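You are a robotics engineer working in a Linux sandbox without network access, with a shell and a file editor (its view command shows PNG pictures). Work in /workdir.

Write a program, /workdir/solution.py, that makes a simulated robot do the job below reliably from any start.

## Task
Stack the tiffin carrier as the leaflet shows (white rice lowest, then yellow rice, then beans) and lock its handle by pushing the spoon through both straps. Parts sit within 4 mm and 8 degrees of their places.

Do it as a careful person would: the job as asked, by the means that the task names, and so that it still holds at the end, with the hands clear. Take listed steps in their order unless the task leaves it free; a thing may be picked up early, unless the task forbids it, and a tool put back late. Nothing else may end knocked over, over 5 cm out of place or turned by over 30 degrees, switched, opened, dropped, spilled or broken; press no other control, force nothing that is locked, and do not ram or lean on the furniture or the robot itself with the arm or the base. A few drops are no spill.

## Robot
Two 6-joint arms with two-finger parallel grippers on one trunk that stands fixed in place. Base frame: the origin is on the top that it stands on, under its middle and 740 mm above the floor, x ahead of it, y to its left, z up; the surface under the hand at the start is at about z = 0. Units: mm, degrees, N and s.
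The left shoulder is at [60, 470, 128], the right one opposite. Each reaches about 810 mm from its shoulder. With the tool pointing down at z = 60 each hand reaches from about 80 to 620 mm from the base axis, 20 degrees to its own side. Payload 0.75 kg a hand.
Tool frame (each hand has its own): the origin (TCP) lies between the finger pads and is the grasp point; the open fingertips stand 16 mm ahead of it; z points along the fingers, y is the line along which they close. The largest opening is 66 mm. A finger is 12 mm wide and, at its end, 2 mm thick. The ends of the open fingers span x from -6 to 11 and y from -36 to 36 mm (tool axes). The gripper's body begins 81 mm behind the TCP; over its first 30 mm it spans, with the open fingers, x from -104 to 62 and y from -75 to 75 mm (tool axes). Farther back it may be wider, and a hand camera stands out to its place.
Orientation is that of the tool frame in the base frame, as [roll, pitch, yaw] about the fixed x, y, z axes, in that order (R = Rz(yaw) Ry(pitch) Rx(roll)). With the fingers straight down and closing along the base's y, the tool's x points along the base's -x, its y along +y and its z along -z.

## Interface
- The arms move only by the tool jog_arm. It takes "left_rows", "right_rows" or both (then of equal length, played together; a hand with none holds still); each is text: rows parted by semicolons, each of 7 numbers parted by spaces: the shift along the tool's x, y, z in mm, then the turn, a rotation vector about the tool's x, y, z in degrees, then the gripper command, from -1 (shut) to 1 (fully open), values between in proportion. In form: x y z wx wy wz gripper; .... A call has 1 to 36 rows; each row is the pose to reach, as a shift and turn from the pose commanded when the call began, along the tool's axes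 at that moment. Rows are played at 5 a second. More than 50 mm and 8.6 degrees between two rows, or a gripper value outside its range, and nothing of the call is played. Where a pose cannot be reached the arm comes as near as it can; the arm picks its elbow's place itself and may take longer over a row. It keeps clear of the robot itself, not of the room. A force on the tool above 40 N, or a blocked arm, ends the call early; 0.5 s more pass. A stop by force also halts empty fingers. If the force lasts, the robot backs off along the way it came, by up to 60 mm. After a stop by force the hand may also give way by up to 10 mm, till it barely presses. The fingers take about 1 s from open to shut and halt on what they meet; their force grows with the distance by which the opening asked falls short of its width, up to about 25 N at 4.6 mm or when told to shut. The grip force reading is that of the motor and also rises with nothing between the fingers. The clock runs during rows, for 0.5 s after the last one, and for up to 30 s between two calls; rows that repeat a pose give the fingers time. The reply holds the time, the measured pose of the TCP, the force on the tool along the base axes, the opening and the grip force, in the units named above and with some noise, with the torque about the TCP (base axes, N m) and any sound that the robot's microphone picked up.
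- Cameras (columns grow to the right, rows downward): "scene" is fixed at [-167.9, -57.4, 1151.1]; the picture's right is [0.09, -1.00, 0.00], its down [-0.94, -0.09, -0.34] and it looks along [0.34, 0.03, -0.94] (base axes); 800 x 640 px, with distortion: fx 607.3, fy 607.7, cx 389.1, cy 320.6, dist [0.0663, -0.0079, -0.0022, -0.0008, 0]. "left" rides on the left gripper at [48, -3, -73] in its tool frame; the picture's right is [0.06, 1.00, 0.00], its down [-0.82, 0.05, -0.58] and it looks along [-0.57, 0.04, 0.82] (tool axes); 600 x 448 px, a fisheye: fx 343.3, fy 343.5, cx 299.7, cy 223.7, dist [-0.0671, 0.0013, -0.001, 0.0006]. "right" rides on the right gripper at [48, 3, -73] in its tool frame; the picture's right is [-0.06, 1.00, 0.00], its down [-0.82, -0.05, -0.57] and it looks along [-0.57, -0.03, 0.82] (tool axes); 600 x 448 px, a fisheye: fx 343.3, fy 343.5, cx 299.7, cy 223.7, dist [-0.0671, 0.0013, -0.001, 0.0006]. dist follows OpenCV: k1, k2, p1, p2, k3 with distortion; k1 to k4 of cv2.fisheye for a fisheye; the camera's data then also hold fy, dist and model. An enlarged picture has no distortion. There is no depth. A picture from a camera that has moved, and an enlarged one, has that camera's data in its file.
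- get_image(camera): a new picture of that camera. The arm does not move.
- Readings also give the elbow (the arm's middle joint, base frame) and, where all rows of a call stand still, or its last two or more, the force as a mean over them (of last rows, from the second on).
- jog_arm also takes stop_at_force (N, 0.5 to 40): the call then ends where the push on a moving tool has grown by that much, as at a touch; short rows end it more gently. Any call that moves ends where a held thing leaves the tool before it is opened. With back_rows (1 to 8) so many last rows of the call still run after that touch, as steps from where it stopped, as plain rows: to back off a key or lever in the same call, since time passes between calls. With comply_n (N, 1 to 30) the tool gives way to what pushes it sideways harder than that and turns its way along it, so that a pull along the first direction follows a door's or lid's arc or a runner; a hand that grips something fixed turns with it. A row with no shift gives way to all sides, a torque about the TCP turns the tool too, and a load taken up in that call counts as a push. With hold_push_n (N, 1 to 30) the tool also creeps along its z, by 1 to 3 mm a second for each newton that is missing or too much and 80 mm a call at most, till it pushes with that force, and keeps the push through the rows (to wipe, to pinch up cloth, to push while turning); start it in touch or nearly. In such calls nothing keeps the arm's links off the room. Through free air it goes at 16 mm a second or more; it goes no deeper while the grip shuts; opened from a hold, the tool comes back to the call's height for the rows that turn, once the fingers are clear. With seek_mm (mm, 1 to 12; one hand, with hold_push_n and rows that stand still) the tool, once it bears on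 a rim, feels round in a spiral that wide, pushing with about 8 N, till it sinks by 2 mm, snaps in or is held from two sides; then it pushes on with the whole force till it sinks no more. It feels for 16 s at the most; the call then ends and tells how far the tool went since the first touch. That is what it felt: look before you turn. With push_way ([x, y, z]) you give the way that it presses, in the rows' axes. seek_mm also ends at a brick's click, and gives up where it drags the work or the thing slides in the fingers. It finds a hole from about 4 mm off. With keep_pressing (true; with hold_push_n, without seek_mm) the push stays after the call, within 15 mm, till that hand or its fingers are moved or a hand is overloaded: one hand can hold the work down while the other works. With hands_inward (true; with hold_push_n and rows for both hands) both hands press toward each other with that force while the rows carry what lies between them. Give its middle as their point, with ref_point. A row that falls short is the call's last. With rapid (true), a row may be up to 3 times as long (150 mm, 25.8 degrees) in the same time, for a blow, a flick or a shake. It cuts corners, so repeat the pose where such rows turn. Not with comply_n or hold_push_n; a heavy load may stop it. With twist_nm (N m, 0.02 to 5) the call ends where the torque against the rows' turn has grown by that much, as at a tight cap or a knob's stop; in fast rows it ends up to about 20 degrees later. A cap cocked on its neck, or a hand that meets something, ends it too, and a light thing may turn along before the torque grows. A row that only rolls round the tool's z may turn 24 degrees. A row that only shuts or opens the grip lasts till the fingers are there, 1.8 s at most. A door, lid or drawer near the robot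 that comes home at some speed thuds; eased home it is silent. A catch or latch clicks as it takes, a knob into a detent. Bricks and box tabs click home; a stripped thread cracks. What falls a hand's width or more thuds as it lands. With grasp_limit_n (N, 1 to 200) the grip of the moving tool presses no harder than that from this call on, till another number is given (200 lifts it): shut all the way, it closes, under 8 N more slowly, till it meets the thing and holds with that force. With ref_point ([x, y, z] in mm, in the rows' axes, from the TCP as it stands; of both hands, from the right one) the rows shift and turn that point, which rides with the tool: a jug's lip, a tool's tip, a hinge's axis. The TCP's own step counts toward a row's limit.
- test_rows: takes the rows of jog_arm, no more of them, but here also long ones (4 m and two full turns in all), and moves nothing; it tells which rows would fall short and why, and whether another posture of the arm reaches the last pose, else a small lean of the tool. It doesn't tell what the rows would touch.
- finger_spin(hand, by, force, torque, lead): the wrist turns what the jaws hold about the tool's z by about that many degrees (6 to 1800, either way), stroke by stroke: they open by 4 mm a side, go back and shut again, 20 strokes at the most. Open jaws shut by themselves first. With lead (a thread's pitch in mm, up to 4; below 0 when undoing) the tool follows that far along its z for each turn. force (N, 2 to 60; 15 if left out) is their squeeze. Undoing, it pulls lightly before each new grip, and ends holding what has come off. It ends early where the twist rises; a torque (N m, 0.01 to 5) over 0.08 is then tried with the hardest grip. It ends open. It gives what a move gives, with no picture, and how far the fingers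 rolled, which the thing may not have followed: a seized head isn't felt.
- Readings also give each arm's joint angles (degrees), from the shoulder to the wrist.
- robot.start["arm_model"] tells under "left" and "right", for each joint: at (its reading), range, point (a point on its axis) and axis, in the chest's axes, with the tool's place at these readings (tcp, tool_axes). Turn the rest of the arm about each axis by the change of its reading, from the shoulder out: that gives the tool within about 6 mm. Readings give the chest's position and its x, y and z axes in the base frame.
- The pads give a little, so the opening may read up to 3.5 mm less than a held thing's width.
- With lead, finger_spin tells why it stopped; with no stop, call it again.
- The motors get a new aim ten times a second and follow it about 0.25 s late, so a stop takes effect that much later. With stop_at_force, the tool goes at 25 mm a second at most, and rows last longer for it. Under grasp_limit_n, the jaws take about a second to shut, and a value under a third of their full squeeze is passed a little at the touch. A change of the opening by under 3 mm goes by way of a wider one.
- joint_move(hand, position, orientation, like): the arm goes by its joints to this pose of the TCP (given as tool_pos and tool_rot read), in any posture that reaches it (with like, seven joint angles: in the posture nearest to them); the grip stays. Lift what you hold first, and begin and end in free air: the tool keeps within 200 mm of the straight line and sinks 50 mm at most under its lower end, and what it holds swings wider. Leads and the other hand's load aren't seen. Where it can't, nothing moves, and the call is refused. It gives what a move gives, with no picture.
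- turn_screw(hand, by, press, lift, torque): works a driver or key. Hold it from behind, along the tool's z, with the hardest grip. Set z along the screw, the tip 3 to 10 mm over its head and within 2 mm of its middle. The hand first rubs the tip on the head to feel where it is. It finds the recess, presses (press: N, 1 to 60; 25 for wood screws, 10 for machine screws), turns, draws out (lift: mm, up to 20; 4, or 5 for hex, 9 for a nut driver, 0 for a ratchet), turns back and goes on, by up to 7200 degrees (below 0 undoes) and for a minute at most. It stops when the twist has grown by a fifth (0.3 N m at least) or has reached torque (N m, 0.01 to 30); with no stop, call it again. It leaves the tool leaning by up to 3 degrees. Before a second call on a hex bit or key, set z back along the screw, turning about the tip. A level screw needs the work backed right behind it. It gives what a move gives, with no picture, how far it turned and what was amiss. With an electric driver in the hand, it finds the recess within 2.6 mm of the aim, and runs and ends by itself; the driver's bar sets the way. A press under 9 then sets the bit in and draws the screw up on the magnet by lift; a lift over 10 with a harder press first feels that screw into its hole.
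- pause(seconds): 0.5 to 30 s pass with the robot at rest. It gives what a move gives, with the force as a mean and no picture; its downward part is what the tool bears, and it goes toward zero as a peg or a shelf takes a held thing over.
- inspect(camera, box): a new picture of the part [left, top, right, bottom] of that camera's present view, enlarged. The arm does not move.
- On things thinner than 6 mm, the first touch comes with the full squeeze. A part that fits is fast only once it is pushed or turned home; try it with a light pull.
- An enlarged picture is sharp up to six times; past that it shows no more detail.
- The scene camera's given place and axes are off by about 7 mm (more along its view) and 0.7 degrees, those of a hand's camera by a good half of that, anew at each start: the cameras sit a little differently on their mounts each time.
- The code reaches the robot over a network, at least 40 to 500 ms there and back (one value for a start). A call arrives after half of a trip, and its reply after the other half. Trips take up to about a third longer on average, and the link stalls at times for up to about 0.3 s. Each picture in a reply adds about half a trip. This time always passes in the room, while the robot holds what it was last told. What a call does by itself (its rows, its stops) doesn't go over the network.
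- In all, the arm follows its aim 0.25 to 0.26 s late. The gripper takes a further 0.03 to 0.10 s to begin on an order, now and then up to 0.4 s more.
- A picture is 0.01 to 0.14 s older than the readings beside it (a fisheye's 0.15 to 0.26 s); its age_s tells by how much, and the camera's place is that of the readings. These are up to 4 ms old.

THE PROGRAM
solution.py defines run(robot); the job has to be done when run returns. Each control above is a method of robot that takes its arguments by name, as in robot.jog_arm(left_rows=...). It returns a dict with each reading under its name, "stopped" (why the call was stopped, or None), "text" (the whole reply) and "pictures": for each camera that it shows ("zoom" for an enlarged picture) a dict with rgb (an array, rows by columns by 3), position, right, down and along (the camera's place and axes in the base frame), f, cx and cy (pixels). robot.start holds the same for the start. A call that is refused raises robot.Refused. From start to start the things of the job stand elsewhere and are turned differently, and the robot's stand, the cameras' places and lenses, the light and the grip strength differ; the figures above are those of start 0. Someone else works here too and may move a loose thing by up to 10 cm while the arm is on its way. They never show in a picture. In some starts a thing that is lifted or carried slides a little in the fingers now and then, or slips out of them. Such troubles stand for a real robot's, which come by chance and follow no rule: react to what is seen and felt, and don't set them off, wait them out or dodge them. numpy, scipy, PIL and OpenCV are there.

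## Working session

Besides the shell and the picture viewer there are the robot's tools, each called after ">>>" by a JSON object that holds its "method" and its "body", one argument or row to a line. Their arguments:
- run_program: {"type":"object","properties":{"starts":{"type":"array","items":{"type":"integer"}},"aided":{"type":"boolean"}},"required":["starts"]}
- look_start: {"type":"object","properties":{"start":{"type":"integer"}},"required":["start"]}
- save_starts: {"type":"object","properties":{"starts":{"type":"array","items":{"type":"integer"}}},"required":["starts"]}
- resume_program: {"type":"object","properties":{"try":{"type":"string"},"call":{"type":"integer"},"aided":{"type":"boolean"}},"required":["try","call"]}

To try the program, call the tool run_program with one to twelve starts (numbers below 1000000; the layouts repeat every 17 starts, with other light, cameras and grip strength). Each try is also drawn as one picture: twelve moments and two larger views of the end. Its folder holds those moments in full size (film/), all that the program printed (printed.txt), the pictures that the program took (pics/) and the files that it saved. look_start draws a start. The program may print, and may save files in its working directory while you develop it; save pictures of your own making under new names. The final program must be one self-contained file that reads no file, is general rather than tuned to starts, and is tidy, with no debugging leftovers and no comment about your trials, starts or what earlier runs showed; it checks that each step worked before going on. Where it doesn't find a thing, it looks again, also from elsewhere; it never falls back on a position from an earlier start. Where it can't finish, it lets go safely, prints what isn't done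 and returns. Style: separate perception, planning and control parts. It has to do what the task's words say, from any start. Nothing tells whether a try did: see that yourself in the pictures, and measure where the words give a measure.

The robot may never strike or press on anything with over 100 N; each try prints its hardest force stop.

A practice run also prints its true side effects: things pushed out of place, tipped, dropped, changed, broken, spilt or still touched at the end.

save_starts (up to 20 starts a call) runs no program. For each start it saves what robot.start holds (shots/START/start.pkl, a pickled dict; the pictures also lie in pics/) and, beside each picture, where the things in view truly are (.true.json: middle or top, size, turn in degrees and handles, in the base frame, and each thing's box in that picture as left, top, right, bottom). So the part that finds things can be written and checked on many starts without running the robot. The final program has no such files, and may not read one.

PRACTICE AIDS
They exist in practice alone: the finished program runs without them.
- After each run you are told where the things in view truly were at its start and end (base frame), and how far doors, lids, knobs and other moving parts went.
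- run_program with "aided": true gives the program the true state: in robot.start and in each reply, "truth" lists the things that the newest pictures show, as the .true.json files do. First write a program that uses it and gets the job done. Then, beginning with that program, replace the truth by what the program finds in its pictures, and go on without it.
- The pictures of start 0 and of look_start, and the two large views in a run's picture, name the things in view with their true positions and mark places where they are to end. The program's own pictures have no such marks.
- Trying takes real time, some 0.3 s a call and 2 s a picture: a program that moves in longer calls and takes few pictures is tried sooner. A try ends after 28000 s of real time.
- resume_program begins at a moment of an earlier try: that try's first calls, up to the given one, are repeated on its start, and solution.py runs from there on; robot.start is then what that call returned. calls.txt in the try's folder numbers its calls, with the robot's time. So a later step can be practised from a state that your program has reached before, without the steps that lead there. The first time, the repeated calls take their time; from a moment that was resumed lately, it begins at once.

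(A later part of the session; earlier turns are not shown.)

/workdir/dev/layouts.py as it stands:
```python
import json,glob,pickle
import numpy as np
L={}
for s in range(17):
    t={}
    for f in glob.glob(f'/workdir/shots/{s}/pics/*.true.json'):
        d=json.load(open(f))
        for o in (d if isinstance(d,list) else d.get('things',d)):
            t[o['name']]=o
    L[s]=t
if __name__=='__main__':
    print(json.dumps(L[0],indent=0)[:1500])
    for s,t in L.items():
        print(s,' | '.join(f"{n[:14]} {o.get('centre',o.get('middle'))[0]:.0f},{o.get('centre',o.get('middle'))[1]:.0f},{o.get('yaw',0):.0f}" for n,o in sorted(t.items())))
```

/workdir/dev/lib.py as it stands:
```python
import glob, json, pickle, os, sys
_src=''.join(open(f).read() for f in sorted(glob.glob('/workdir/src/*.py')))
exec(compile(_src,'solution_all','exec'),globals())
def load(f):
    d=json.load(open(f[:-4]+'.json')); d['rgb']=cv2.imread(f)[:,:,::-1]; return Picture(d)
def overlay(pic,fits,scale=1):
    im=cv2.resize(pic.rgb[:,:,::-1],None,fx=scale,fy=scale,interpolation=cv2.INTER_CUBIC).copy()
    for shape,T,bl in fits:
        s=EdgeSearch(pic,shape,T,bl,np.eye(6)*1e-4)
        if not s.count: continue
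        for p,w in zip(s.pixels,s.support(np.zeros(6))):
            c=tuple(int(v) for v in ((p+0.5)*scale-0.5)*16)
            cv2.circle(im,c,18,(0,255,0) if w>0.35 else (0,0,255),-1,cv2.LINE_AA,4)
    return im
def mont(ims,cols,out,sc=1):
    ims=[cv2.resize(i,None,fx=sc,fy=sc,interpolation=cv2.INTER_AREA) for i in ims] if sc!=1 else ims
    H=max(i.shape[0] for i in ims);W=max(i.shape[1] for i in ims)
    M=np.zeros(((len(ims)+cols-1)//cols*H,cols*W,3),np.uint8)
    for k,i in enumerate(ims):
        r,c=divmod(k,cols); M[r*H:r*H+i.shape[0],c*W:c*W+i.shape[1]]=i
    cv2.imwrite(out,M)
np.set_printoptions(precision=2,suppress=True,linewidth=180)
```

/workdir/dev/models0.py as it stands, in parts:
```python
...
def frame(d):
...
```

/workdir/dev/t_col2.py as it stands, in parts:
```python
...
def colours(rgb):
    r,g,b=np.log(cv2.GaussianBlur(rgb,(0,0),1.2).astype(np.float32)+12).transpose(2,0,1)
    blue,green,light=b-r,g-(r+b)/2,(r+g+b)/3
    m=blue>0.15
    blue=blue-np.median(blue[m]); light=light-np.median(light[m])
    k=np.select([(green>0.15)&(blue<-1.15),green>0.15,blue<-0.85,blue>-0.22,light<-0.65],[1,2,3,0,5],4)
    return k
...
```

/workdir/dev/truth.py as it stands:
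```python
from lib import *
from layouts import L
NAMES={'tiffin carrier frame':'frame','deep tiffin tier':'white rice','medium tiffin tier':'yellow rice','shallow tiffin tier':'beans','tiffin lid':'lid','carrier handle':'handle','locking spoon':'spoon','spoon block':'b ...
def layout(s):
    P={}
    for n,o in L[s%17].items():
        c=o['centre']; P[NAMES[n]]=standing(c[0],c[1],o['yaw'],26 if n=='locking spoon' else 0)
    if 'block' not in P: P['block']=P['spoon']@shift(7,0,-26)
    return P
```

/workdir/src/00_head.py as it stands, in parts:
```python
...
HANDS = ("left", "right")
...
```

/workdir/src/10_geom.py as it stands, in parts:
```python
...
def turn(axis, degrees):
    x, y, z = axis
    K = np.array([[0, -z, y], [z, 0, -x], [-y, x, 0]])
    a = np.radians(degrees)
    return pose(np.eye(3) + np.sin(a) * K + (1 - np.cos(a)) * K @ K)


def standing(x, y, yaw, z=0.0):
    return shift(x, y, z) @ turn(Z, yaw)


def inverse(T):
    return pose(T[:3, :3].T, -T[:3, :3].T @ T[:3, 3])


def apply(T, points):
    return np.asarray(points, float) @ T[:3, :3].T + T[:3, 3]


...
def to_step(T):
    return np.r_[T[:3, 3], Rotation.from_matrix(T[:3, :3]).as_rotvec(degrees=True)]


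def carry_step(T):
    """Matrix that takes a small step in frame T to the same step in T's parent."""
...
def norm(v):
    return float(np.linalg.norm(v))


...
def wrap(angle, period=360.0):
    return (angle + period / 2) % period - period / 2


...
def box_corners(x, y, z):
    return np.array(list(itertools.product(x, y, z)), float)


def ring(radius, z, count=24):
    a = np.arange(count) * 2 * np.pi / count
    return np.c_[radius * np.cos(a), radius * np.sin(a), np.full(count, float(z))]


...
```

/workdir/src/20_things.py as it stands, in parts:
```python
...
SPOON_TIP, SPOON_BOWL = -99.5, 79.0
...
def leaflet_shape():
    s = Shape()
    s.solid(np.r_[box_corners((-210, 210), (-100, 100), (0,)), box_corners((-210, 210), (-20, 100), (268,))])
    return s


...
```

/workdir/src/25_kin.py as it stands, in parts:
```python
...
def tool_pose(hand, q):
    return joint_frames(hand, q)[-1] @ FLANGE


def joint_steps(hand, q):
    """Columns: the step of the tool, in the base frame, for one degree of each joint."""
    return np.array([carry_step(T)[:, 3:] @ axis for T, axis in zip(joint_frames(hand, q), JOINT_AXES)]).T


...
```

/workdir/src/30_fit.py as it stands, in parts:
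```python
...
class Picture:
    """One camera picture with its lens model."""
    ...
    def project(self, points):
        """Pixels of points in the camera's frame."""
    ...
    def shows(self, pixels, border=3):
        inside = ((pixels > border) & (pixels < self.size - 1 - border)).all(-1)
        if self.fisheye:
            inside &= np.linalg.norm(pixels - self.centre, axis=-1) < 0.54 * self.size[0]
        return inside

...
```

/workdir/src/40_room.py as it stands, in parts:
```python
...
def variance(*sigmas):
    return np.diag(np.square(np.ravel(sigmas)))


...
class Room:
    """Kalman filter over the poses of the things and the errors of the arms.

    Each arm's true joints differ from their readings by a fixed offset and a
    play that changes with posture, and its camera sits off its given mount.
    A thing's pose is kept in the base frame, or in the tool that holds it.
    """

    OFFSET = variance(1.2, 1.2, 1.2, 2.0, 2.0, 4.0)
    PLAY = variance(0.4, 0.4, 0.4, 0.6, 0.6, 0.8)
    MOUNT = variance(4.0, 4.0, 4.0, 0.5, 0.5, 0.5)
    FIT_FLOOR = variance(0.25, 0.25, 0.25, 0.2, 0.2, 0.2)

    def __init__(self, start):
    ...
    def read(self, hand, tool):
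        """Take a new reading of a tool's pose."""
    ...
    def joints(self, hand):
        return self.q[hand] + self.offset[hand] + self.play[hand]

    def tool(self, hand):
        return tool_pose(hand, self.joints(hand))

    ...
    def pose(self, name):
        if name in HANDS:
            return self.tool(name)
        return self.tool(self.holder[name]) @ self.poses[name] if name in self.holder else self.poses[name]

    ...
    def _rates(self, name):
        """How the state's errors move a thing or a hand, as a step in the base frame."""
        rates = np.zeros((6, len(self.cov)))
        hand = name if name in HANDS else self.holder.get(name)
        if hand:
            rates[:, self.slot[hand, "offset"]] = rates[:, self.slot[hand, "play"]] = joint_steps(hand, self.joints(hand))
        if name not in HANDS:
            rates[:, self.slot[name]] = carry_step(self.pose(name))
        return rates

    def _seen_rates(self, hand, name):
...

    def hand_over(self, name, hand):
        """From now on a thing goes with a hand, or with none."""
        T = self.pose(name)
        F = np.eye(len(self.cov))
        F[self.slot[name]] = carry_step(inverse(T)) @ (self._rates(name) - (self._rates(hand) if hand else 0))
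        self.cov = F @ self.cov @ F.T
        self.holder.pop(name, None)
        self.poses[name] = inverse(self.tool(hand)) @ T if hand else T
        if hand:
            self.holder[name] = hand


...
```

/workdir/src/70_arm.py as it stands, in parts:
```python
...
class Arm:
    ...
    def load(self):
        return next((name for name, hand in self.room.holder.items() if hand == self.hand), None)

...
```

View /workdir/dev/m0.png

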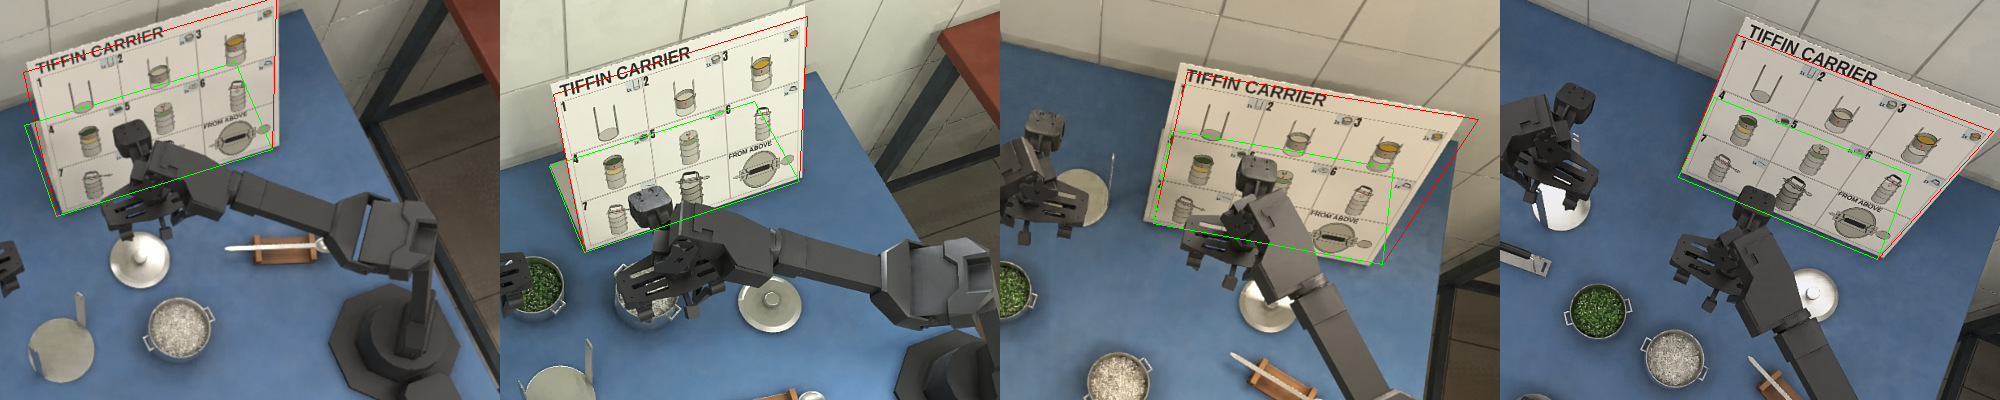

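```bash
cd /workdir && python3 - <<'E'
import re
p='src/20_things.py'; s=open(p).read()
s=s.replace("box_corners((-210, 210), (-20, 100), (268,))","box_corners((-210, 210), (35, 100), (268,))")
open(p,'w').write(s)

p='src/40_room.py'; s=open(p).read()
s=s.replace('''    A thing's pose is kept in the base frame, or in the tool that holds it.''','''    A thing's pose is kept in the base frame, or in what carries it: a hand or the frame.''')
s=s.replace("return self.tool(self.holder[name]) @ self.poses[name] if name in self.holder else self.poses[name]","return self.pose(self.holder[name]) @ self.poses[name] if name in self.holder else self.poses[name]")
s=s.replace('''        rates = np.zeros((6, len(self.cov)))
        hand = name if name in HANDS else self.holder.get(name)
        if hand:
            rates[:, self.slot[hand, "offset"]] = rates[:, self.slot[hand, "play"]] = joint_steps(hand, self.joints(hand))
        if name not in HANDS:
            rates[:, self.slot[name]] = carry_step(self.pose(name))
        return rates
''','''        rates = self._rates(self.holder[name]) if name in self.holder else np.zeros((6, len(self.cov)))
        if name in HANDS:
            rates[:, self.slot[name, "offset"]] = joint_steps(name, self.joints(name))
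            rates[:, self.slot[name, "play"]] = rates[:, self.slot[name, "offset"]]
        else:
            rates[:, self.slot[name]] = carry_step(self.pose(name))
        return rates
''')
s=s.replace('''    def hand_over(self, name, hand):
        """From now on a thing goes with a hand, or with none."""
        T = self.pose(name)
        F = np.eye(len(self.cov))
        F[self.slot[name]] = carry_step(inverse(T)) @ (self._rates(name) - (self._rates(hand) if hand else 0))
        self.cov = F @ self.cov @ F.T
        self.holder.pop(name, None)
        self.poses[name] = inverse(self.tool(hand)) @ T if hand else T
        if hand:
            self.holder[name] = hand
''','''    def hand_over(self, name, holder):
        """From now on a thing goes with a hand, with the frame or with nothing."""
        T = self.pose(name)
        F = np.eye(len(self.cov))
        F[self.slot[name]] = carry_step(inverse(T)) @ (self._rates(name) - (self._rates(holder) if holder else 0))
        self.cov = F @ self.cov @ F.T
        self.holder.pop(name, None)
        self.poses[name] = inverse(self.pose(holder)) @ T if holder else T
        if holder:
            self.holder[name] = holder
''')
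open(p,'w').write(s)
E
cat > src/50_find.py <<'E'
# ----------------------------------------------------------------------------
# Perception: finding things
# ----------------------------------------------------------------------------

TABLE, YELLOW, GREEN, WOOD, PLAIN, UNKNOWN = range(6)
CELL = 5.0
GRID = np.stack(np.meshgrid(np.arange(-100, 800, CELL), np.arange(-720, 721, CELL), indexing="ij"), -1)
ON_TABLE = variance(40, 40, 0.3, 0.15, 0.15, 30)


class View:
    """A wide picture sorted into colours, which are judged against the table's."""

    def __init__(self, hand, picture, q):
        self.hand, self.picture, self.q = hand, picture, q
        r, g, b = np.log(cv2.GaussianBlur(picture.rgb, (0, 0), 1.2).astype(np.float32) + 12).transpose(2, 0, 1)
        blue, green, light = b - r, g - (r + b) / 2, (r + g + b) / 3
        table = blue > min(0.15, np.percentile(blue, 90))
        blue, light = blue - np.median(blue[table]), light - np.median(light[table])
        self.colours = np.select([(green > 0.15) & (blue < -1.15), green > 0.15, blue < -0.85, blue > -0.22, light > -0.65],
                                 [YELLOW, GREEN, WOOD, TABLE, PLAIN], UNKNOWN)

    def layer(self, room, z):
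        """The colours seen over the cells of the grid at a height."""
        camera = tool_pose(self.hand, self.q + room.offset[self.hand]) @ room.mount[self.hand]
        seen = apply(inverse(camera), np.dstack([GRID, np.full(GRID.shape[:2], z)]))
        pixels = self.picture.project(seen)
        column, row = np.clip(pixels + 0.5, 0, self.picture.size - 1).astype(int).transpose(2, 0, 1)
        return np.where(self.picture.shows(pixels) & (np.linalg.norm(seen, axis=2) < 800), self.colours[row, column], UNKNOWN)


class Marks:
    """Groups of points on and round a thing standing at the origin, with the colour each should show."""

    def __init__(self, groups, yaws):
        self.groups, self.yaws = groups, yaws

    def raised(self, height):
        return Marks([(points + height * Z, colour) for points, colour in self.groups], self.yaws)

    def matches(self, room, views, least):
        """The (score, pose) of the places where the views show these colours, best first."""
        pad, (rows, columns) = 60, GRID.shape[:2]
        tallies = {}
        for points, colour in self.groups:
            for z in set(points[:, 2]):
                layers = np.array([view.layer(room, z) for view in views])
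                tally = np.array([(layers == colour).sum(0), (layers != UNKNOWN).sum(0)], np.int16)
                tallies[z, colour] = np.pad(tally, ((0, 0), (pad, pad), (pad, pad)))
        scores = np.ones((len(self.yaws), rows, columns), np.float32)
        for score, yaw in zip(scores, self.yaws):
            for points, colour in self.groups:
                cells = (apply(turn(Z, yaw), points)[:, :2] / CELL).round().astype(int) + pad
                hits, known = sum(tallies[z, colour][:, i:i + rows, j:j + columns] for (i, j), z in zip(cells, points[:, 2]))
                score *= hits / np.maximum(known, 0.7 * len(points))
            score[:] = cv2.GaussianBlur(score, (0, 0), 0.6)
        best = scores.max(0)
        peaks = np.argwhere((best > least) & (best == cv2.dilate(best, np.ones((25, 25)))))
        found = [(best[i, j], standing(*GRID[i, j], self.yaws[scores[:, i, j].argmax()])) for i, j in peaks]
        return sorted(found, key=lambda match: -match[0])[:4]


def disc_marks(radius, z, colour, inner):
    return Marks([(np.r_[ring(inner, z, 16), ring(inner / 2, z, 8)], colour), (ring(radius + 8, z, 24), TABLE)], [0])


def spoon_marks(z):
    stem = box_corners(np.arange(-85, 60, 12), (0,), (z,))
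    bowl = ring(1, 0, 8) * (12, 7, 0) + (SPOON_BOWL, 0, z)
    around = np.r_[box_corners((-90, -78), (-12, 12), (z,)), box_corners((80, 95), (-22, 22), (z,)), [(108, 0, z), (-110, 0, z)]]
    return Marks([(stem, PLAIN), (bowl, PLAIN), (around, TABLE)], range(0, 360, 4))


MARKS = {
    "frame": disc_marks(57.7, 3, PLAIN, 49),
    "white rice": disc_marks(52, 58, PLAIN, 44),
    "yellow rice": disc_marks(52, 48, YELLOW, 32),
    "beans": disc_marks(52, 40, GREEN, 32),
    "lid": disc_marks(53, 6, PLAIN, 45),
    "handle": Marks([(box_corners(np.linspace(-60, 60, 9), (-11, 0, 11), (3,)), PLAIN),
                     (np.r_[box_corners(np.linspace(-66, 66, 7), (-25, 25), (3,)), box_corners((-75, 75), (-12, 0, 12), (3,))],
                      TABLE)], range(0, 180, 6)),
    "block": Marks([(box_corners(np.linspace(-45, 45, 7), (-17, 17), (14,)), WOOD),
                    (np.r_[box_corners(np.linspace(-50, 50, 5), (-38, 38), (14,)), box_corners((-66, 66), (-24, 24), (14,))],
                     TABLE)], range(0, 180, 4)),
    "spoon": spoon_marks(5),
    "leaflet": Marks([(np.r_[box_corners(np.linspace(-200, 200, 11), (-85,), (15,)), box_corners((-200, 200), (-70,), (40,))], PLAIN),
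                      (box_corners(np.linspace(-200, 200, 11), (-108,), (0,)), TABLE),
                      (box_corners((-220, 220), (-95, -85), (15,)), TABLE)], range(0, 360, 3)),
}
E
cat > dev/t_find.py <<'E'
from truth import *
import time
for s in map(int,sys.argv[1:]):
    st=pickle.load(open(f'../shots/{s}/start.pkl','rb')); room=Room(st); P=layout(s)
    for h in HANDS:
        v=View(h,Picture(st['pictures'][h]),room.q[h]); out=f'{s}{h[0]}'; t=time.time()
        for n,m in MARKS.items():
            if n=='spoon': m=m.raised(21)
            for sc,T in m.matches(room,[v],0.4):
                near=min(P,key=lambda k:norm((P[k]-T)[:2,3])-10*(k==n)); d=to_step(inverse(P[near])@T)
                out+=f" | {n[:4]} {sc:.2f}"+(f" {norm(d[:2]):.0f}/{wrap(d[5],180) if len(m.yaws)>1 else 0:.0f}" if near==n else f" @{near[:4]}{norm(d[:2]):.0f}")
        print(out,f'{time.time()-t:.1f}s')
E
cd dev; python3 t_find.py 0 1 2 3 4 5 6 7 8 9 10 11 12 13 14 15 16 20 34 35
```

```text
0l | fram 0.40 @hand400 | whit 0.40 @hand361 | yell 0.87 17/0 | bean 0.51 55/0 | lid 0.41 @hand385 | hand 0.51 377/66 | hand 0.49 351/-18 | hand 0.49 375/66 | hand 0.43 470/78 | spoo 0.59 @hand367 | spoo 0.58 @hand432 | spoo 0.57 @hand371 | spoo 0.55 @hand369 | leaf 0.66 @hand465 | leaf 0.60 @hand512 | leaf 0.56 @hand443 0.4s
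0r | fram 0.95 @lid12 | fram 0.83 14/0 | fram 0.76 @whit23 | whit 0.87 @lid21 | whit 0.86 4/0 | whit 0.81 @fram43 | whit 0.41 @lid198 | bean 0.82 8/0 | lid 1.00 12/0 | lid 0.89 @fram13 | lid 0.57 @whit19 | hand 0.60 @whit55 | hand 0.57 @fram35 | hand 0.52 @lid46 | hand 0.51 @lid232 | bloc 0.64 11/0 | spoo 0.72 @fram19 | spoo 0.63 @whit52 | spoo 0.59 @leaf192 | spoo 0.57 @lid201 | leaf 0.92 53/7 | leaf 0.67 103/-5 | leaf 0.50 @whit64 | leaf 0.45 @fram68 0.4s
1l | fram 0.96 @lid13 | fram 0.83 @whit29 | fram 0.80 9/0 | fram 0.49 @hand10 | whit 0.90 11/0 | whit 0.89 @lid61 | whit 0.84 @fram27 | whit 0.48 @hand39 | yell 0.69 11/0 | lid 0.97 14/0 | lid 0.70 @fram11 | lid 0.69 @whit32 | lid 0.55 @hand34 | hand 0.87 10/1 | hand 0.73 @fram234 | hand 0.58 @whit22 | hand 0.58 @fram6 | spoo 0.80 @hand41 | spoo 0.78 @fram18 | spoo 0.73 @leaf229 | spoo 0.56 @whit21 | leaf 0.68 @fram146 | leaf 0.56 149/-47 | leaf 0.54 @fram126 | leaf 0.52 148/67 0.4s
1r | fram 0.98 11/0 | fram 0.93 @lid4 | fram 0.51 @whit29 | fram 0.42 @hand250 | whit 0.91 @fram50 | whit 0.79 @lid13 | whit 0.47 25/0 | whit 0.41 @hand179 | lid 1.00 4/0 | lid 0.93 @fram15 | lid 0.59 @whit29 | lid 0.44 @leaf187 | hand 0.63 @whit32 | hand 0.54 @fram42 | hand 0.51 @lid31 | hand 0.50 @fram210 | spoo 0.67 @fram51 | spoo 0.61 @leaf183 | spoo 0.57 @leaf360 | spoo 0.56 @leaf85 | leaf 0.87 20/-2 | leaf 0.67 164/-8 | leaf 0.52 142/-56 | leaf 0.44 @fram151 0.4s
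2l | fram 0.81 12/0 | fram 0.59 @lid23 | whit 0.85 @fram23 | whit 0.49 @lid85 | whit 0.41 @lid166 | yell 0.90 2/0 | lid 0.76 @fram4 | lid 0.72 28/0 | lid 0.42 181/0 | hand 0.58 @lid58 | hand 0.57 @fram23 | hand 0.50 54/-3 | hand 0.48 @leaf158 | spoo 0.76 @fram33 | spoo 0.61 @fram338 | spoo 0.60 @fram327 | spoo 0.59 @yell444 | leaf 0.67 @fram456 | leaf 0.65 @fram394 | leaf 0.43 @fram179 | leaf 0.41 @lid127 0.5s
2r | fram 0.93 @lid5 | fram 0.85 14/0 | fram 0.46 @leaf218 | whit 0.85 @fram49 | whit 0.79 @lid7 | whit 0.47 @leaf175 | whit 0.41 @lid154 | lid 0.99 6/0 | lid 0.76 @fram11 | lid 0.49 @leaf225 | lid 0.44 @leaf167 | hand 0.61 @fram136 | hand 0.58 @fram28 | hand 0.56 @lid25 | hand 0.53 @leaf129 | spoo 0.74 @leaf179 | spoo 0.73 @fram11 | spoo 0.62 @lid148 | spoo 0.60 @fram324 | leaf 0.98 19/-4 | leaf 0.55 91/-7 | leaf 0.52 @fram113 | leaf 0.51 190/-76 0.5s
3l | fram 0.90 19/0 | fram 0.44 @hand55 | fram 0.44 @hand117 | fram 0.43 @lid60 | whit 0.88 @fram24 | whit 0.44 @hand126 | whit 0.41 @hand114 | whit 0.41 @hand44 | bean 0.44 41/0 | lid 0.81 @fram19 | lid 0.52 65/0 | lid 0.48 @hand48 | lid 0.48 @hand117 | hand 0.76 24/1 | hand 0.63 @lid55 | hand 0.62 144/7 | hand 0.60 @whit52 | spoo 0.75 @hand33 | spoo 0.65 @fram16 | spoo 0.64 @hand137 | spoo 0.61 @hand225 | leaf 0.65 158/84 | leaf 0.49 @hand108 | leaf 0.46 @hand122 | leaf 0.43 93/-63 0.4s
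3r | fram 0.94 @lid10 | fram 0.64 35/0 | fram 0.43 @hand103 | fram 0.42 @lid145 | whit 0.78 @lid8 | whit 0.56 @fram60 | whit 0.42 @leaf150 | whit 0.41 @lid118 | lid 1.00 11/0 | lid 0.71 @fram34 | lid 0.46 @hand121 | lid 0.44 142/0 | hand 0.63 @fram64 | hand 0.63 87/67 | hand 0.57 @lid40 | hand 0.53 @lid123 | spoo 0.70 @fram161 | spoo 0.67 @lid106 | spoo 0.57 @lid255 | spoo 0.51 @fram51 | leaf 0.98 11/-3 | leaf 0.61 208/69 | leaf 0.56 143/-12 | leaf 0.52 @hand127 0.4s
4l | fram 0.86 15/0 | fram 0.75 @lid29 | fram 0.50 @hand19 | fram 0.49 @leaf200 | whit 0.78 @fram33 | whit 0.65 @lid84 | whit 0.50 @hand44 | whit 0.50 @hand200 | bean 0.80 14/0 | lid 0.97 34/0 | lid 0.92 @fram21 | lid 0.54 @hand26 | lid 0.47 @leaf195 | hand 0.89 16/1 | hand 0.55 @fram43 | hand 0.54 306/-11 | hand 0.53 214/-89 | spoo 0.63 @hand209 | spoo 0.59 @leaf194 | spoo 0.56 @hand278 | spoo 0.55 @hand31 | leaf 0.69 149/-68 | leaf 0.54 @lid101 | leaf 0.48 163/88 | leaf 0.46 @fram69 0.4s
4r | fram 0.93 @lid9 | fram 0.93 1/0 | fram 0.42 @bloc274 | whit 0.97 @fram40 | whit 0.82 @lid24 | whit 0.41 @bloc201 | whit 0.41 @hand263 | lid 1.00 9/0 | lid 0.80 @fram6 | lid 0.42 @leaf179 | lid 0.41 @bloc269 | hand 0.53 @lid25 | hand 0.52 @fram31 | hand 0.48 @leaf208 | hand 0.47 @bloc246 | bloc 0.92 11/-3 | spoo 0.86 14/-3 | spoo 0.62 332/-3 | spoo 0.61 @leaf183 | spoo 0.61 @fram50 | leaf 0.99 33/-5 | leaf 0.87 106/-5 | leaf 0.61 145/-62 | leaf 0.54 185/-68 0.6s
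5l | fram 0.85 @lid12 | fram 0.71 14/0 | whit 0.69 @lid59 | whit 0.60 @fram26 | yell 0.76 19/0 | lid 0.90 12/0 | lid 0.78 @fram17 | lid 0.42 @leaf308 | lid 0.42 @leaf370 | hand 0.94 17/-2 | hand 0.58 @lid28 | hand 0.57 @fram43 | hand 0.55 420/70 | spoo 0.77 @fram13 | spoo 0.67 @lid62 | spoo 0.60 @hand24 | spoo 0.57 @hand401 | leaf 0.52 127/-73 | leaf 0.49 @whit53 | leaf 0.48 @fram57 | leaf 0.44 @fram105 0.5s
5r | fram 0.90 @lid9 | fram 0.53 19/0 | fram 0.42 @hand21 | fram 0.40 @leaf177 | whit 0.68 @lid7 | whit 0.45 @fram46 | lid 1.00 9/0 | lid 0.59 @fram20 | lid 0.47 @hand20 | lid 0.45 180/0 | hand 0.88 24/-2 | hand 0.77 @fram23 | hand 0.53 @lid20 | hand 0.52 @lid151 | bloc 0.93 6/1 | spoo 0.87 8/1 | spoo 0.63 @hand76 | spoo 0.63 @leaf175 | spoo 0.58 @leaf257 | leaf 0.81 4/-1 | leaf 0.57 119/-67 | leaf 0.55 202/-73 | leaf 0.53 257/-25 0.4s
6l | fram 0.72 14/0 | fram 0.41 @leaf217 | whit 0.76 @fram12 | whit 0.51 @leaf228 | yell 0.74 9/0 | bean 0.57 45/0 | lid 0.64 @fram11 | lid 0.41 @leaf219 | hand 0.86 6/2 | hand 0.79 @fram230 | hand 0.62 @fram54 | hand 0.54 @leaf213 | spoo 0.80 @fram169 | spoo 0.77 @fram23 | spoo 0.65 @leaf229 | spoo 0.59 @hand29 | leaf 0.74 @fram173 | leaf 0.72 @fram175 | leaf 0.63 156/-87 | leaf 0.50 @fram302 0.4s
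6r | fram 0.94 48/0 | fram 0.45 @lid45 | whit 0.76 @fram100 | whit 0.40 @leaf179 | bean 0.87 34/0 | lid 1.00 @fram48 | lid 0.52 44/0 | lid 0.45 @leaf151 | hand 0.94 42/-4 | hand 0.64 @lid24 | hand 0.63 @whit51 | hand 0.53 @fram25 | bloc 0.88 22/2 | spoo 0.62 @leaf156 | spoo 0.58 @leaf170 | spoo 0.57 @fram284 | spoo 0.54 @leaf112 | leaf 0.82 123/-6 | leaf 0.77 47/9 | leaf 0.57 91/-36 | leaf 0.47 @bean74 0.4s
7l | fram 0.88 4/0 | fram 0.80 @lid19 | fram 0.53 @hand8 | fram 0.49 @whit54 | whit 0.87 @fram21 | whit 0.84 @lid48 | whit 0.50 @hand38 | whit 0.49 @fram143 | yell 0.74 16/0 | lid 0.80 @fram4 | lid 0.74 14/0 | lid 0.56 @hand8 | lid 0.56 @whit57 | hand 0.86 14/5 | hand 0.64 @whit57 | hand 0.57 @lid29 | hand 0.55 @fram39 | spoo 0.67 @hand166 | spoo 0.63 @hand38 | spoo 0.62 @fram12 | spoo 0.61 @hand286 | leaf 0.57 118/-46 | leaf 0.52 @hand333 | leaf 0.47 204/-73 | leaf 0.46 @hand26 0.5s
7r | fram 0.93 @lid19 | fram 0.84 23/0 | fram 0.44 @hand71 | whit 0.79 @lid23 | whit 0.78 @fram59 | lid 0.99 19/0 | lid 0.85 @fram28 | lid 0.48 @hand71 | lid 0.40 @whit34 | hand 0.70 39/5 | hand 0.65 @whit33 | hand 0.56 @fram57 | hand 0.52 @lid27 | bloc 0.82 49/1 | spoo 0.87 49/1 | spoo 0.75 @hand61 | spoo 0.73 @fram18 | spoo 0.57 @leaf133 | leaf 0.64 61/17 | leaf 0.60 @hand64 | leaf 0.51 @lid81 | leaf 0.50 92/-16 0.4s
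8l | fram 0.50 @whit75 | fram 0.44 44/0 | whit 0.72 19/0 | whit 0.44 @fram35 | yell 0.88 14/0 | bean 0.66 16/0 | lid 0.52 @fram36 | lid 0.49 @whit67 | lid 0.40 @bean289 | hand 0.60 @fram50 | hand 0.59 @whit110 | hand 0.56 @whit106 | hand 0.52 @whit129 | spoo 0.70 @fram35 | spoo 0.62 @bean41 | spoo 0.61 @whit32 | spoo 0.59 @bean365 | leaf 0.64 @bean414 | leaf 0.63 @bean370 | leaf 0.58 156/-54 | leaf 0.57 @yell430 0.4s
8r | fram 0.97 @lid6 | fram 0.79 11/0 | fram 0.52 @whit53 | fram 0.52 @hand30 | whit 0.85 @lid36 | whit 0.82 4/0 | whit 0.73 @fram36 | whit 0.48 @hand74 | bean 0.49 38/0 | lid 0.97 6/0 | lid 0.76 @fram14 | lid 0.54 @hand28 | lid 0.51 @whit54 | hand 0.74 15/-3 | hand 0.59 @fram18 | hand 0.59 @whit59 | hand 0.55 @bean70 | spoo 0.78 @lid90 | spoo 0.77 @fram30 | spoo 0.64 @whit163 | spoo 0.63 @lid166 | leaf 0.76 120/15 | leaf 0.65 33/-15 | leaf 0.61 @whit115 | leaf 0.59 @bean32 0.4s
9l | fram 0.82 2/0 | fram 0.50 @lid34 | fram 0.43 @leaf172 | whit 0.74 @fram34 | whit 0.46 @fram146 | whit 0.42 @leaf409 | whit 0.41 @bean443 | bean 0.61 12/0 | lid 0.76 @fram12 | lid 0.53 39/0 | lid 0.45 @leaf168 | hand 0.70 @fram9 | hand 0.62 @lid42 | hand 0.60 @leaf158 | hand 0.59 48/-7 | bloc 0.61 48/-3 | spoo 0.67 @leaf167 | spoo 0.59 @leaf318 | spoo 0.49 @fram53 | spoo 0.47 @fram28 | leaf 0.58 113/-81 | leaf 0.47 109/90 | leaf 0.47 140/87 0.4s
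9r | fram 0.93 @lid11 | fram 0.86 15/0 | fram 0.50 @hand29 | fram 0.44 @leaf184 | whit 0.88 @fram17 | whit 0.83 @lid33 | whit 0.48 @hand52 | whit 0.43 @fram149 | lid 0.98 10/0 | lid 0.87 @fram10 | lid 0.53 @hand24 | lid 0.47 @leaf180 | hand 0.95 19/-1 | hand 0.61 @fram48 | hand 0.58 @lid15 | hand 0.48 @lid256 | bloc 0.90 10/-3 | spoo 0.80 15/-3 | spoo 0.73 @fram9 | spoo 0.63 @lid242 | spoo 0.61 @leaf187 | leaf 0.90 109/-6 | leaf 0.87 37/6 | leaf 0.54 @lid286 | leaf 0.51 @fram87 0.4s
10l | fram 0.91 @lid20 | fram 0.51 @hand34 | whit 0.76 @lid56 | whit 0.47 @hand17 | yell 0.59 42/0 | bean 0.86 16/0 | lid 0.99 20/0 | lid 0.51 @hand34 | lid 0.43 @bean235 | lid 0.41 @bean309 | hand 0.75 22/-3 | hand 0.58 @lid121 | hand 0.56 @bean426 | hand 0.53 @lid47 | spoo 0.62 @hand31 | spoo 0.59 @lid108 | spoo 0.57 @bean223 | spoo 0.57 @bean246 | leaf 0.56 @bean97 | leaf 0.51 142/-1 | leaf 0.45 @yell77 | leaf 0.42 62/2 0.4s
10r | fram 0.96 @lid25 | fram 0.44 @leaf163 | fram 0.42 @lid146 | fram 0.41 60/0 | whit 0.78 @lid25 | whit 0.47 @leaf141 | whit 0.43 @lid112 | whit 0.40 @bean395 | bean 0.67 27/0 | lid 1.00 25/0 | lid 0.50 @fram59 | lid 0.50 @leaf165 | lid 0.48 132/0 | hand 0.60 @fram50 | hand 0.55 @bean131 | hand 0.54 @bloc232 | hand 0.54 @leaf112 | bloc 0.88 42/-7 | spoo 0.80 40/-3 | spoo 0.71 @lid141 | spoo 0.65 142/1 | spoo 0.58 @bean249 | leaf 0.82 48/-7 | leaf 0.62 162/89 | leaf 0.51 91/-1 | leaf 0.45 @spoo96 0.4s
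11l | fram 0.97 21/0 | fram 0.50 @hand34 | whit 0.90 @fram40 | whit 0.52 @hand3 | whit 0.42 @hand304 | yell 0.73 23/0 | lid 0.91 @fram21 | lid 0.52 @hand36 | lid 0.44 @whit28 | hand 0.72 22/-1 | hand 0.60 @whit38 | hand 0.55 @leaf171 | hand 0.53 @fram52 | spoo 0.60 @hand23 | spoo 0.58 @hand360 | spoo 0.47 @fram60 | spoo 0.41 @leaf165 | leaf 0.50 @hand165 0.4s
11r | fram 0.74 @lid12 | fram 0.47 @leaf179 | whit 0.54 @lid77 | whit 0.48 @leaf207 | whit 0.40 @leaf328 | lid 0.85 23/0 | lid 0.51 @leaf182 | lid 0.41 @leaf336 | hand 0.55 @leaf174 | hand 0.54 @lid43 | hand 0.50 @leaf208 | hand 0.47 @lid398 | spoo 0.69 @leaf216 | spoo 0.63 @leaf384 | spoo 0.62 @leaf421 | spoo 0.61 @lid448 | leaf 0.61 418/-86 | leaf 0.56 451/-74 | leaf 0.55 162/-89 | leaf 0.54 415/-77 0.4s
12l | fram 0.83 @lid15 | fram 0.59 @whit33 | fram 0.47 @whit173 | fram 0.40 @whit274 | whit 0.89 13/0 | whit 0.66 @lid55 | whit 0.50 130/0 | bean 0.75 15/0 | lid 0.89 22/0 | lid 0.54 @whit169 | lid 0.53 @whit23 | lid 0.41 @whit272 | hand 0.94 14/0 | hand 0.63 @lid48 | hand 0.59 @whit69 | hand 0.54 @lid154 | bloc 0.46 58/-7 | spoo 0.67 @whit158 | spoo 0.62 @leaf159 | spoo 0.58 @whit36 | spoo 0.57 @whit243 | leaf 0.55 @lid100 | leaf 0.49 @whit88 | leaf 0.49 @whit63 | leaf 0.47 @lid158 0.4s
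12r | fram 0.93 @lid12 | fram 0.52 @hand38 | whit 0.84 @lid26 | whit 0.50 @hand23 | whit 0.40 @bloc250 | lid 0.98 8/0 | lid 0.58 @hand46 | lid 0.40 @bloc301 | hand 0.88 25/-6 | hand 0.57 @lid29 | hand 0.45 @bloc295 | hand 0.44 @bloc301 | bloc 0.94 23/-7 | spoo 0.78 22/-3 | spoo 0.65 369/9 | spoo 0.58 @yell45 | spoo 0.57 @hand39 | leaf 0.82 92/-14 | leaf 0.64 122/-5 | leaf 0.56 @bloc404 | leaf 0.50 @bloc365 0.4s
13l | fram 0.92 9/0 | fram 0.50 @hand39 | whit 0.90 @fram45 | whit 0.52 @hand16 | bean 0.80 18/0 | lid 0.79 @fram9 | lid 0.60 @hand45 | lid 0.47 @fram189 | lid 0.41 @fram266 | hand 0.84 9/-6 | hand 0.64 @fram189 | hand 0.55 @fram43 | hand 0.54 @fram39 | spoo 0.82 @hand44 | spoo 0.62 @fram168 | spoo 0.61 @leaf266 | spoo 0.56 @fram253 | leaf 0.61 @fram167 | leaf 0.52 124/79 | leaf 0.50 @fram157 | leaf 0.47 @fram161 0.4s
13r | fram 0.98 @lid17 | whit 0.84 @lid17 | lid 0.95 17/0 | hand 0.60 @fram247 | hand 0.59 @lid51 | hand 0.59 @fram21 | hand 0.41 @bean46 | bloc 0.48 15/1 | spoo 0.57 @leaf156 | spoo 0.57 @fram284 | spoo 0.55 @leaf81 | spoo 0.47 @lid36 | leaf 0.66 151/4 | leaf 0.59 36/-5 0.4s
14l | fram 0.63 41/0 | fram 0.52 @leaf173 | whit 0.61 @fram31 | whit 0.53 @leaf186 | yell 0.71 32/0 | lid 0.71 @fram20 | lid 0.55 @leaf165 | lid 0.44 @hand10 | lid 0.42 @leaf327 | hand 0.91 11/-8 | hand 0.68 @fram51 | hand 0.58 178/4 | hand 0.53 @leaf88 | spoo 0.82 @leaf192 | spoo 0.58 @hand36 | spoo 0.57 @fram72 | spoo 0.57 @hand318 | leaf 0.53 14/-1 | leaf 0.50 98/-13 | leaf 0.50 129/89 0.4s
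14r | fram 0.94 @lid22 | fram 0.88 31/0 | whit 0.96 @fram29 | whit 0.74 @lid50 | whit 0.43 @hand386 | lid 1.00 22/0 | lid 0.71 @fram31 | hand 0.54 @fram50 | hand 0.53 @fram28 | hand 0.52 @lid11 | hand 0.52 34/46 | spoo 0.61 @leaf272 | spoo 0.59 @leaf166 | spoo 0.57 @leaf74 | spoo 0.48 @fram41 | leaf 0.92 12/-10 | leaf 0.63 155/-19 | leaf 0.60 229/-70 | leaf 0.53 @hand94 0.5s
15l | fram 0.52 @leaf172 | fram 0.51 @whit47 | fram 0.49 @hand27 | whit 0.51 @leaf183 | whit 0.49 @hand54 | whit 0.45 27/0 | whit 0.42 @leaf109 | bean 0.80 22/0 | lid 0.58 @leaf158 | lid 0.56 @whit43 | lid 0.54 @hand27 | lid 0.41 @leaf84 | hand 0.90 15/-1 | hand 0.62 @leaf154 | hand 0.60 @whit45 | hand 0.49 @leaf94 | spoo 0.74 @hand115 | spoo 0.65 @leaf140 | spoo 0.59 @leaf120 | spoo 0.59 @leaf168 | leaf 0.71 11/1 | leaf 0.65 @hand229 | leaf 0.62 89/-5 | leaf 0.56 @hand422 0.6s
15r | fram 0.91 @lid11 | fram 0.45 @whit32 | fram 0.44 @leaf185 | fram 0.41 @lid148 | whit 0.77 @lid47 | whit 0.46 32/0 | whit 0.45 @leaf158 | whit 0.43 @lid144 | lid 1.00 14/0 | lid 0.52 @whit34 | lid 0.48 @leaf186 | lid 0.45 153/0 | hand 0.67 @whit35 | hand 0.57 @lid146 | hand 0.57 @leaf170 | hand 0.53 @lid219 | spoo 0.72 @lid138 | spoo 0.69 @leaf177 | spoo 0.59 @hand220 | spoo 0.56 @lid230 | leaf 1.00 7/-2 | leaf 0.51 274/-17 | leaf 0.43 @whit107 | leaf 0.41 @lid155 0.4s
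16l | fram 0.89 8/0 | fram 0.79 @lid14 | fram 0.43 @leaf188 | whit 0.91 @fram33 | whit 0.66 @lid55 | whit 0.41 @leaf223 | yell 0.72 10/0 | bean 0.48 28/0 | lid 0.78 9/0 | lid 0.77 @fram12 | lid 0.54 @leaf183 | hand 0.70 @leaf190 | hand 0.55 @fram29 | hand 0.54 @lid23 | hand 0.48 @leaf318 | spoo 0.64 @lid31 | spoo 0.63 @fram44 | spoo 0.49 @leaf231 | spoo 0.48 @fram379 | leaf 0.66 @lid134 | leaf 0.52 122/-75 | leaf 0.47 @fram44 0.4s
16r | fram 0.97 @lid37 | fram 0.85 42/0 | fram 0.56 @whit127 | fram 0.42 @leaf129 | whit 0.92 @lid25 | whit 0.81 @fram55 | whit 0.64 39/0 | whit 0.43 @leaf157 | bean 0.69 47/0 | lid 0.98 37/0 | lid 0.83 @fram47 | lid 0.59 @whit79 | lid 0.47 @leaf137 | hand 0.66 @fram77 | hand 0.58 @whit113 | hand 0.57 @whit51 | hand 0.53 @lid74 | bloc 0.93 30/0 | spoo 0.83 32/0 | spoo 0.68 @whit83 | spoo 0.65 @fram60 | spoo 0.65 @leaf126 | leaf 0.70 38/3 | leaf 0.68 42/-3 | leaf 0.60 95/-69 | leaf 0.60 192/-6 0.4s
20l | fram 0.82 14/0 | fram 0.49 @hand158 | fram 0.43 @hand128 | fram 0.43 @hand37 | whit 0.91 @fram32 | whit 0.45 @hand121 | whit 0.43 @hand99 | whit 0.43 @hand24 | yell 0.56 23/0 | lid 0.74 @fram13 | lid 0.53 @hand158 | lid 0.46 @hand143 | lid 0.46 @hand41 | hand 0.69 27/13 | hand 0.64 145/25 | hand 0.57 @fram29 | hand 0.54 141/-41 | spoo 0.79 @hand24 | spoo 0.73 @hand121 | spoo 0.64 @hand152 | spoo 0.63 @fram38 | leaf 0.65 159/84 | leaf 0.53 99/-63 | leaf 0.47 @hand32 | leaf 0.47 159/90 0.4s
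20r | fram 0.91 @lid22 | fram 0.88 @whit24 | fram 0.65 13/0 | fram 0.42 @lid324 | whit 0.89 5/0 | whit 0.82 @lid48 | whit 0.60 @fram52 | whit 0.41 @hand218 | bean 0.86 26/0 | lid 1.00 26/0 | lid 0.71 @whit30 | lid 0.68 @fram16 | lid 0.40 @bloc341 | hand 0.71 @fram7 | hand 0.58 @lid16 | hand 0.56 @whit47 | hand 0.46 @bloc336 | bloc 0.93 18/-4 | spoo 0.93 17/-4 | spoo 0.59 @fram65 | spoo 0.59 @hand135 | spoo 0.57 @lid313 | leaf 0.77 83/-12 | leaf 0.62 89/-0 | leaf 0.53 @lid366 | leaf 0.47 168/-0 0.4s
34l | lid 0.40 @bean356 | hand 0.90 11/0 | hand 0.54 405/66 | hand 0.52 359/-24 | hand 0.46 @bean346 | spoo 0.59 @hand481 | spoo 0.57 @hand0 | spoo 0.56 @hand392 | spoo 0.55 @hand389 | leaf 0.54 @hand479 | leaf 0.52 @hand446 0.4s
34r | fram 0.98 @lid12 | fram 0.83 6/0 | fram 0.58 @whit28 | fram 0.40 @leaf190 | whit 0.96 @lid21 | whit 0.87 @fram33 | whit 0.77 10/0 | whit 0.42 @lid208 | bean 0.70 16/0 | lid 0.96 11/0 | lid 0.83 @fram2 | lid 0.52 @whit17 | lid 0.43 @leaf196 | hand 0.58 @whit61 | hand 0.56 @fram26 | hand 0.54 @lid29 | hand 0.52 @lid231 | bloc 0.65 11/0 | spoo 0.75 @fram30 | spoo 0.66 @whit46 | spoo 0.63 @leaf192 | spoo 0.61 @leaf261 | leaf 0.87 59/7 | leaf 0.77 164/-5 | leaf 0.71 23/1 | leaf 0.70 227/-74 0.4s
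35l | fram 0.79 @whit36 | fram 0.77 12/0 | fram 0.56 @lid19 | fram 0.51 @hand53 | whit 0.92 21/0 | whit 0.80 @fram24 | whit 0.50 @lid92 | whit 0.47 @fram231 | yell 0.73 15/0 | lid 0.75 24/0 | lid 0.72 @fram14 | lid 0.66 @whit39 | lid 0.61 @hand46 | hand 0.84 10/7 | hand 0.71 @leaf255 | hand 0.58 @whit32 | hand 0.57 @lid51 | spoo 0.78 @fram23 | spoo 0.68 @leaf229 | spoo 0.59 @hand41 | spoo 0.54 @leaf97 | leaf 0.63 @fram171 | leaf 0.54 178/76 | leaf 0.53 @fram148 | leaf 0.48 @hand105 0.5s
35r | fram 0.96 @lid9 | fram 0.95 11/0 | fram 0.41 @leaf183 | whit 0.93 @fram46 | whit 0.81 @lid17 | whit 0.40 @fram182 | lid 0.99 9/0 | lid 0.90 @fram15 | lid 0.46 @leaf185 | hand 0.61 @fram42 | hand 0.52 @lid36 | hand 0.52 @fram210 | hand 0.50 @whit35 | spoo 0.63 @leaf192 | spoo 0.62 @lid164 | spoo 0.61 @leaf341 | spoo 0.57 @leaf91 | leaf 0.83 25/-5 | leaf 0.55 195/-11 | leaf 0.53 187/-68 | leaf 0.51 140/-56 0.5s
```

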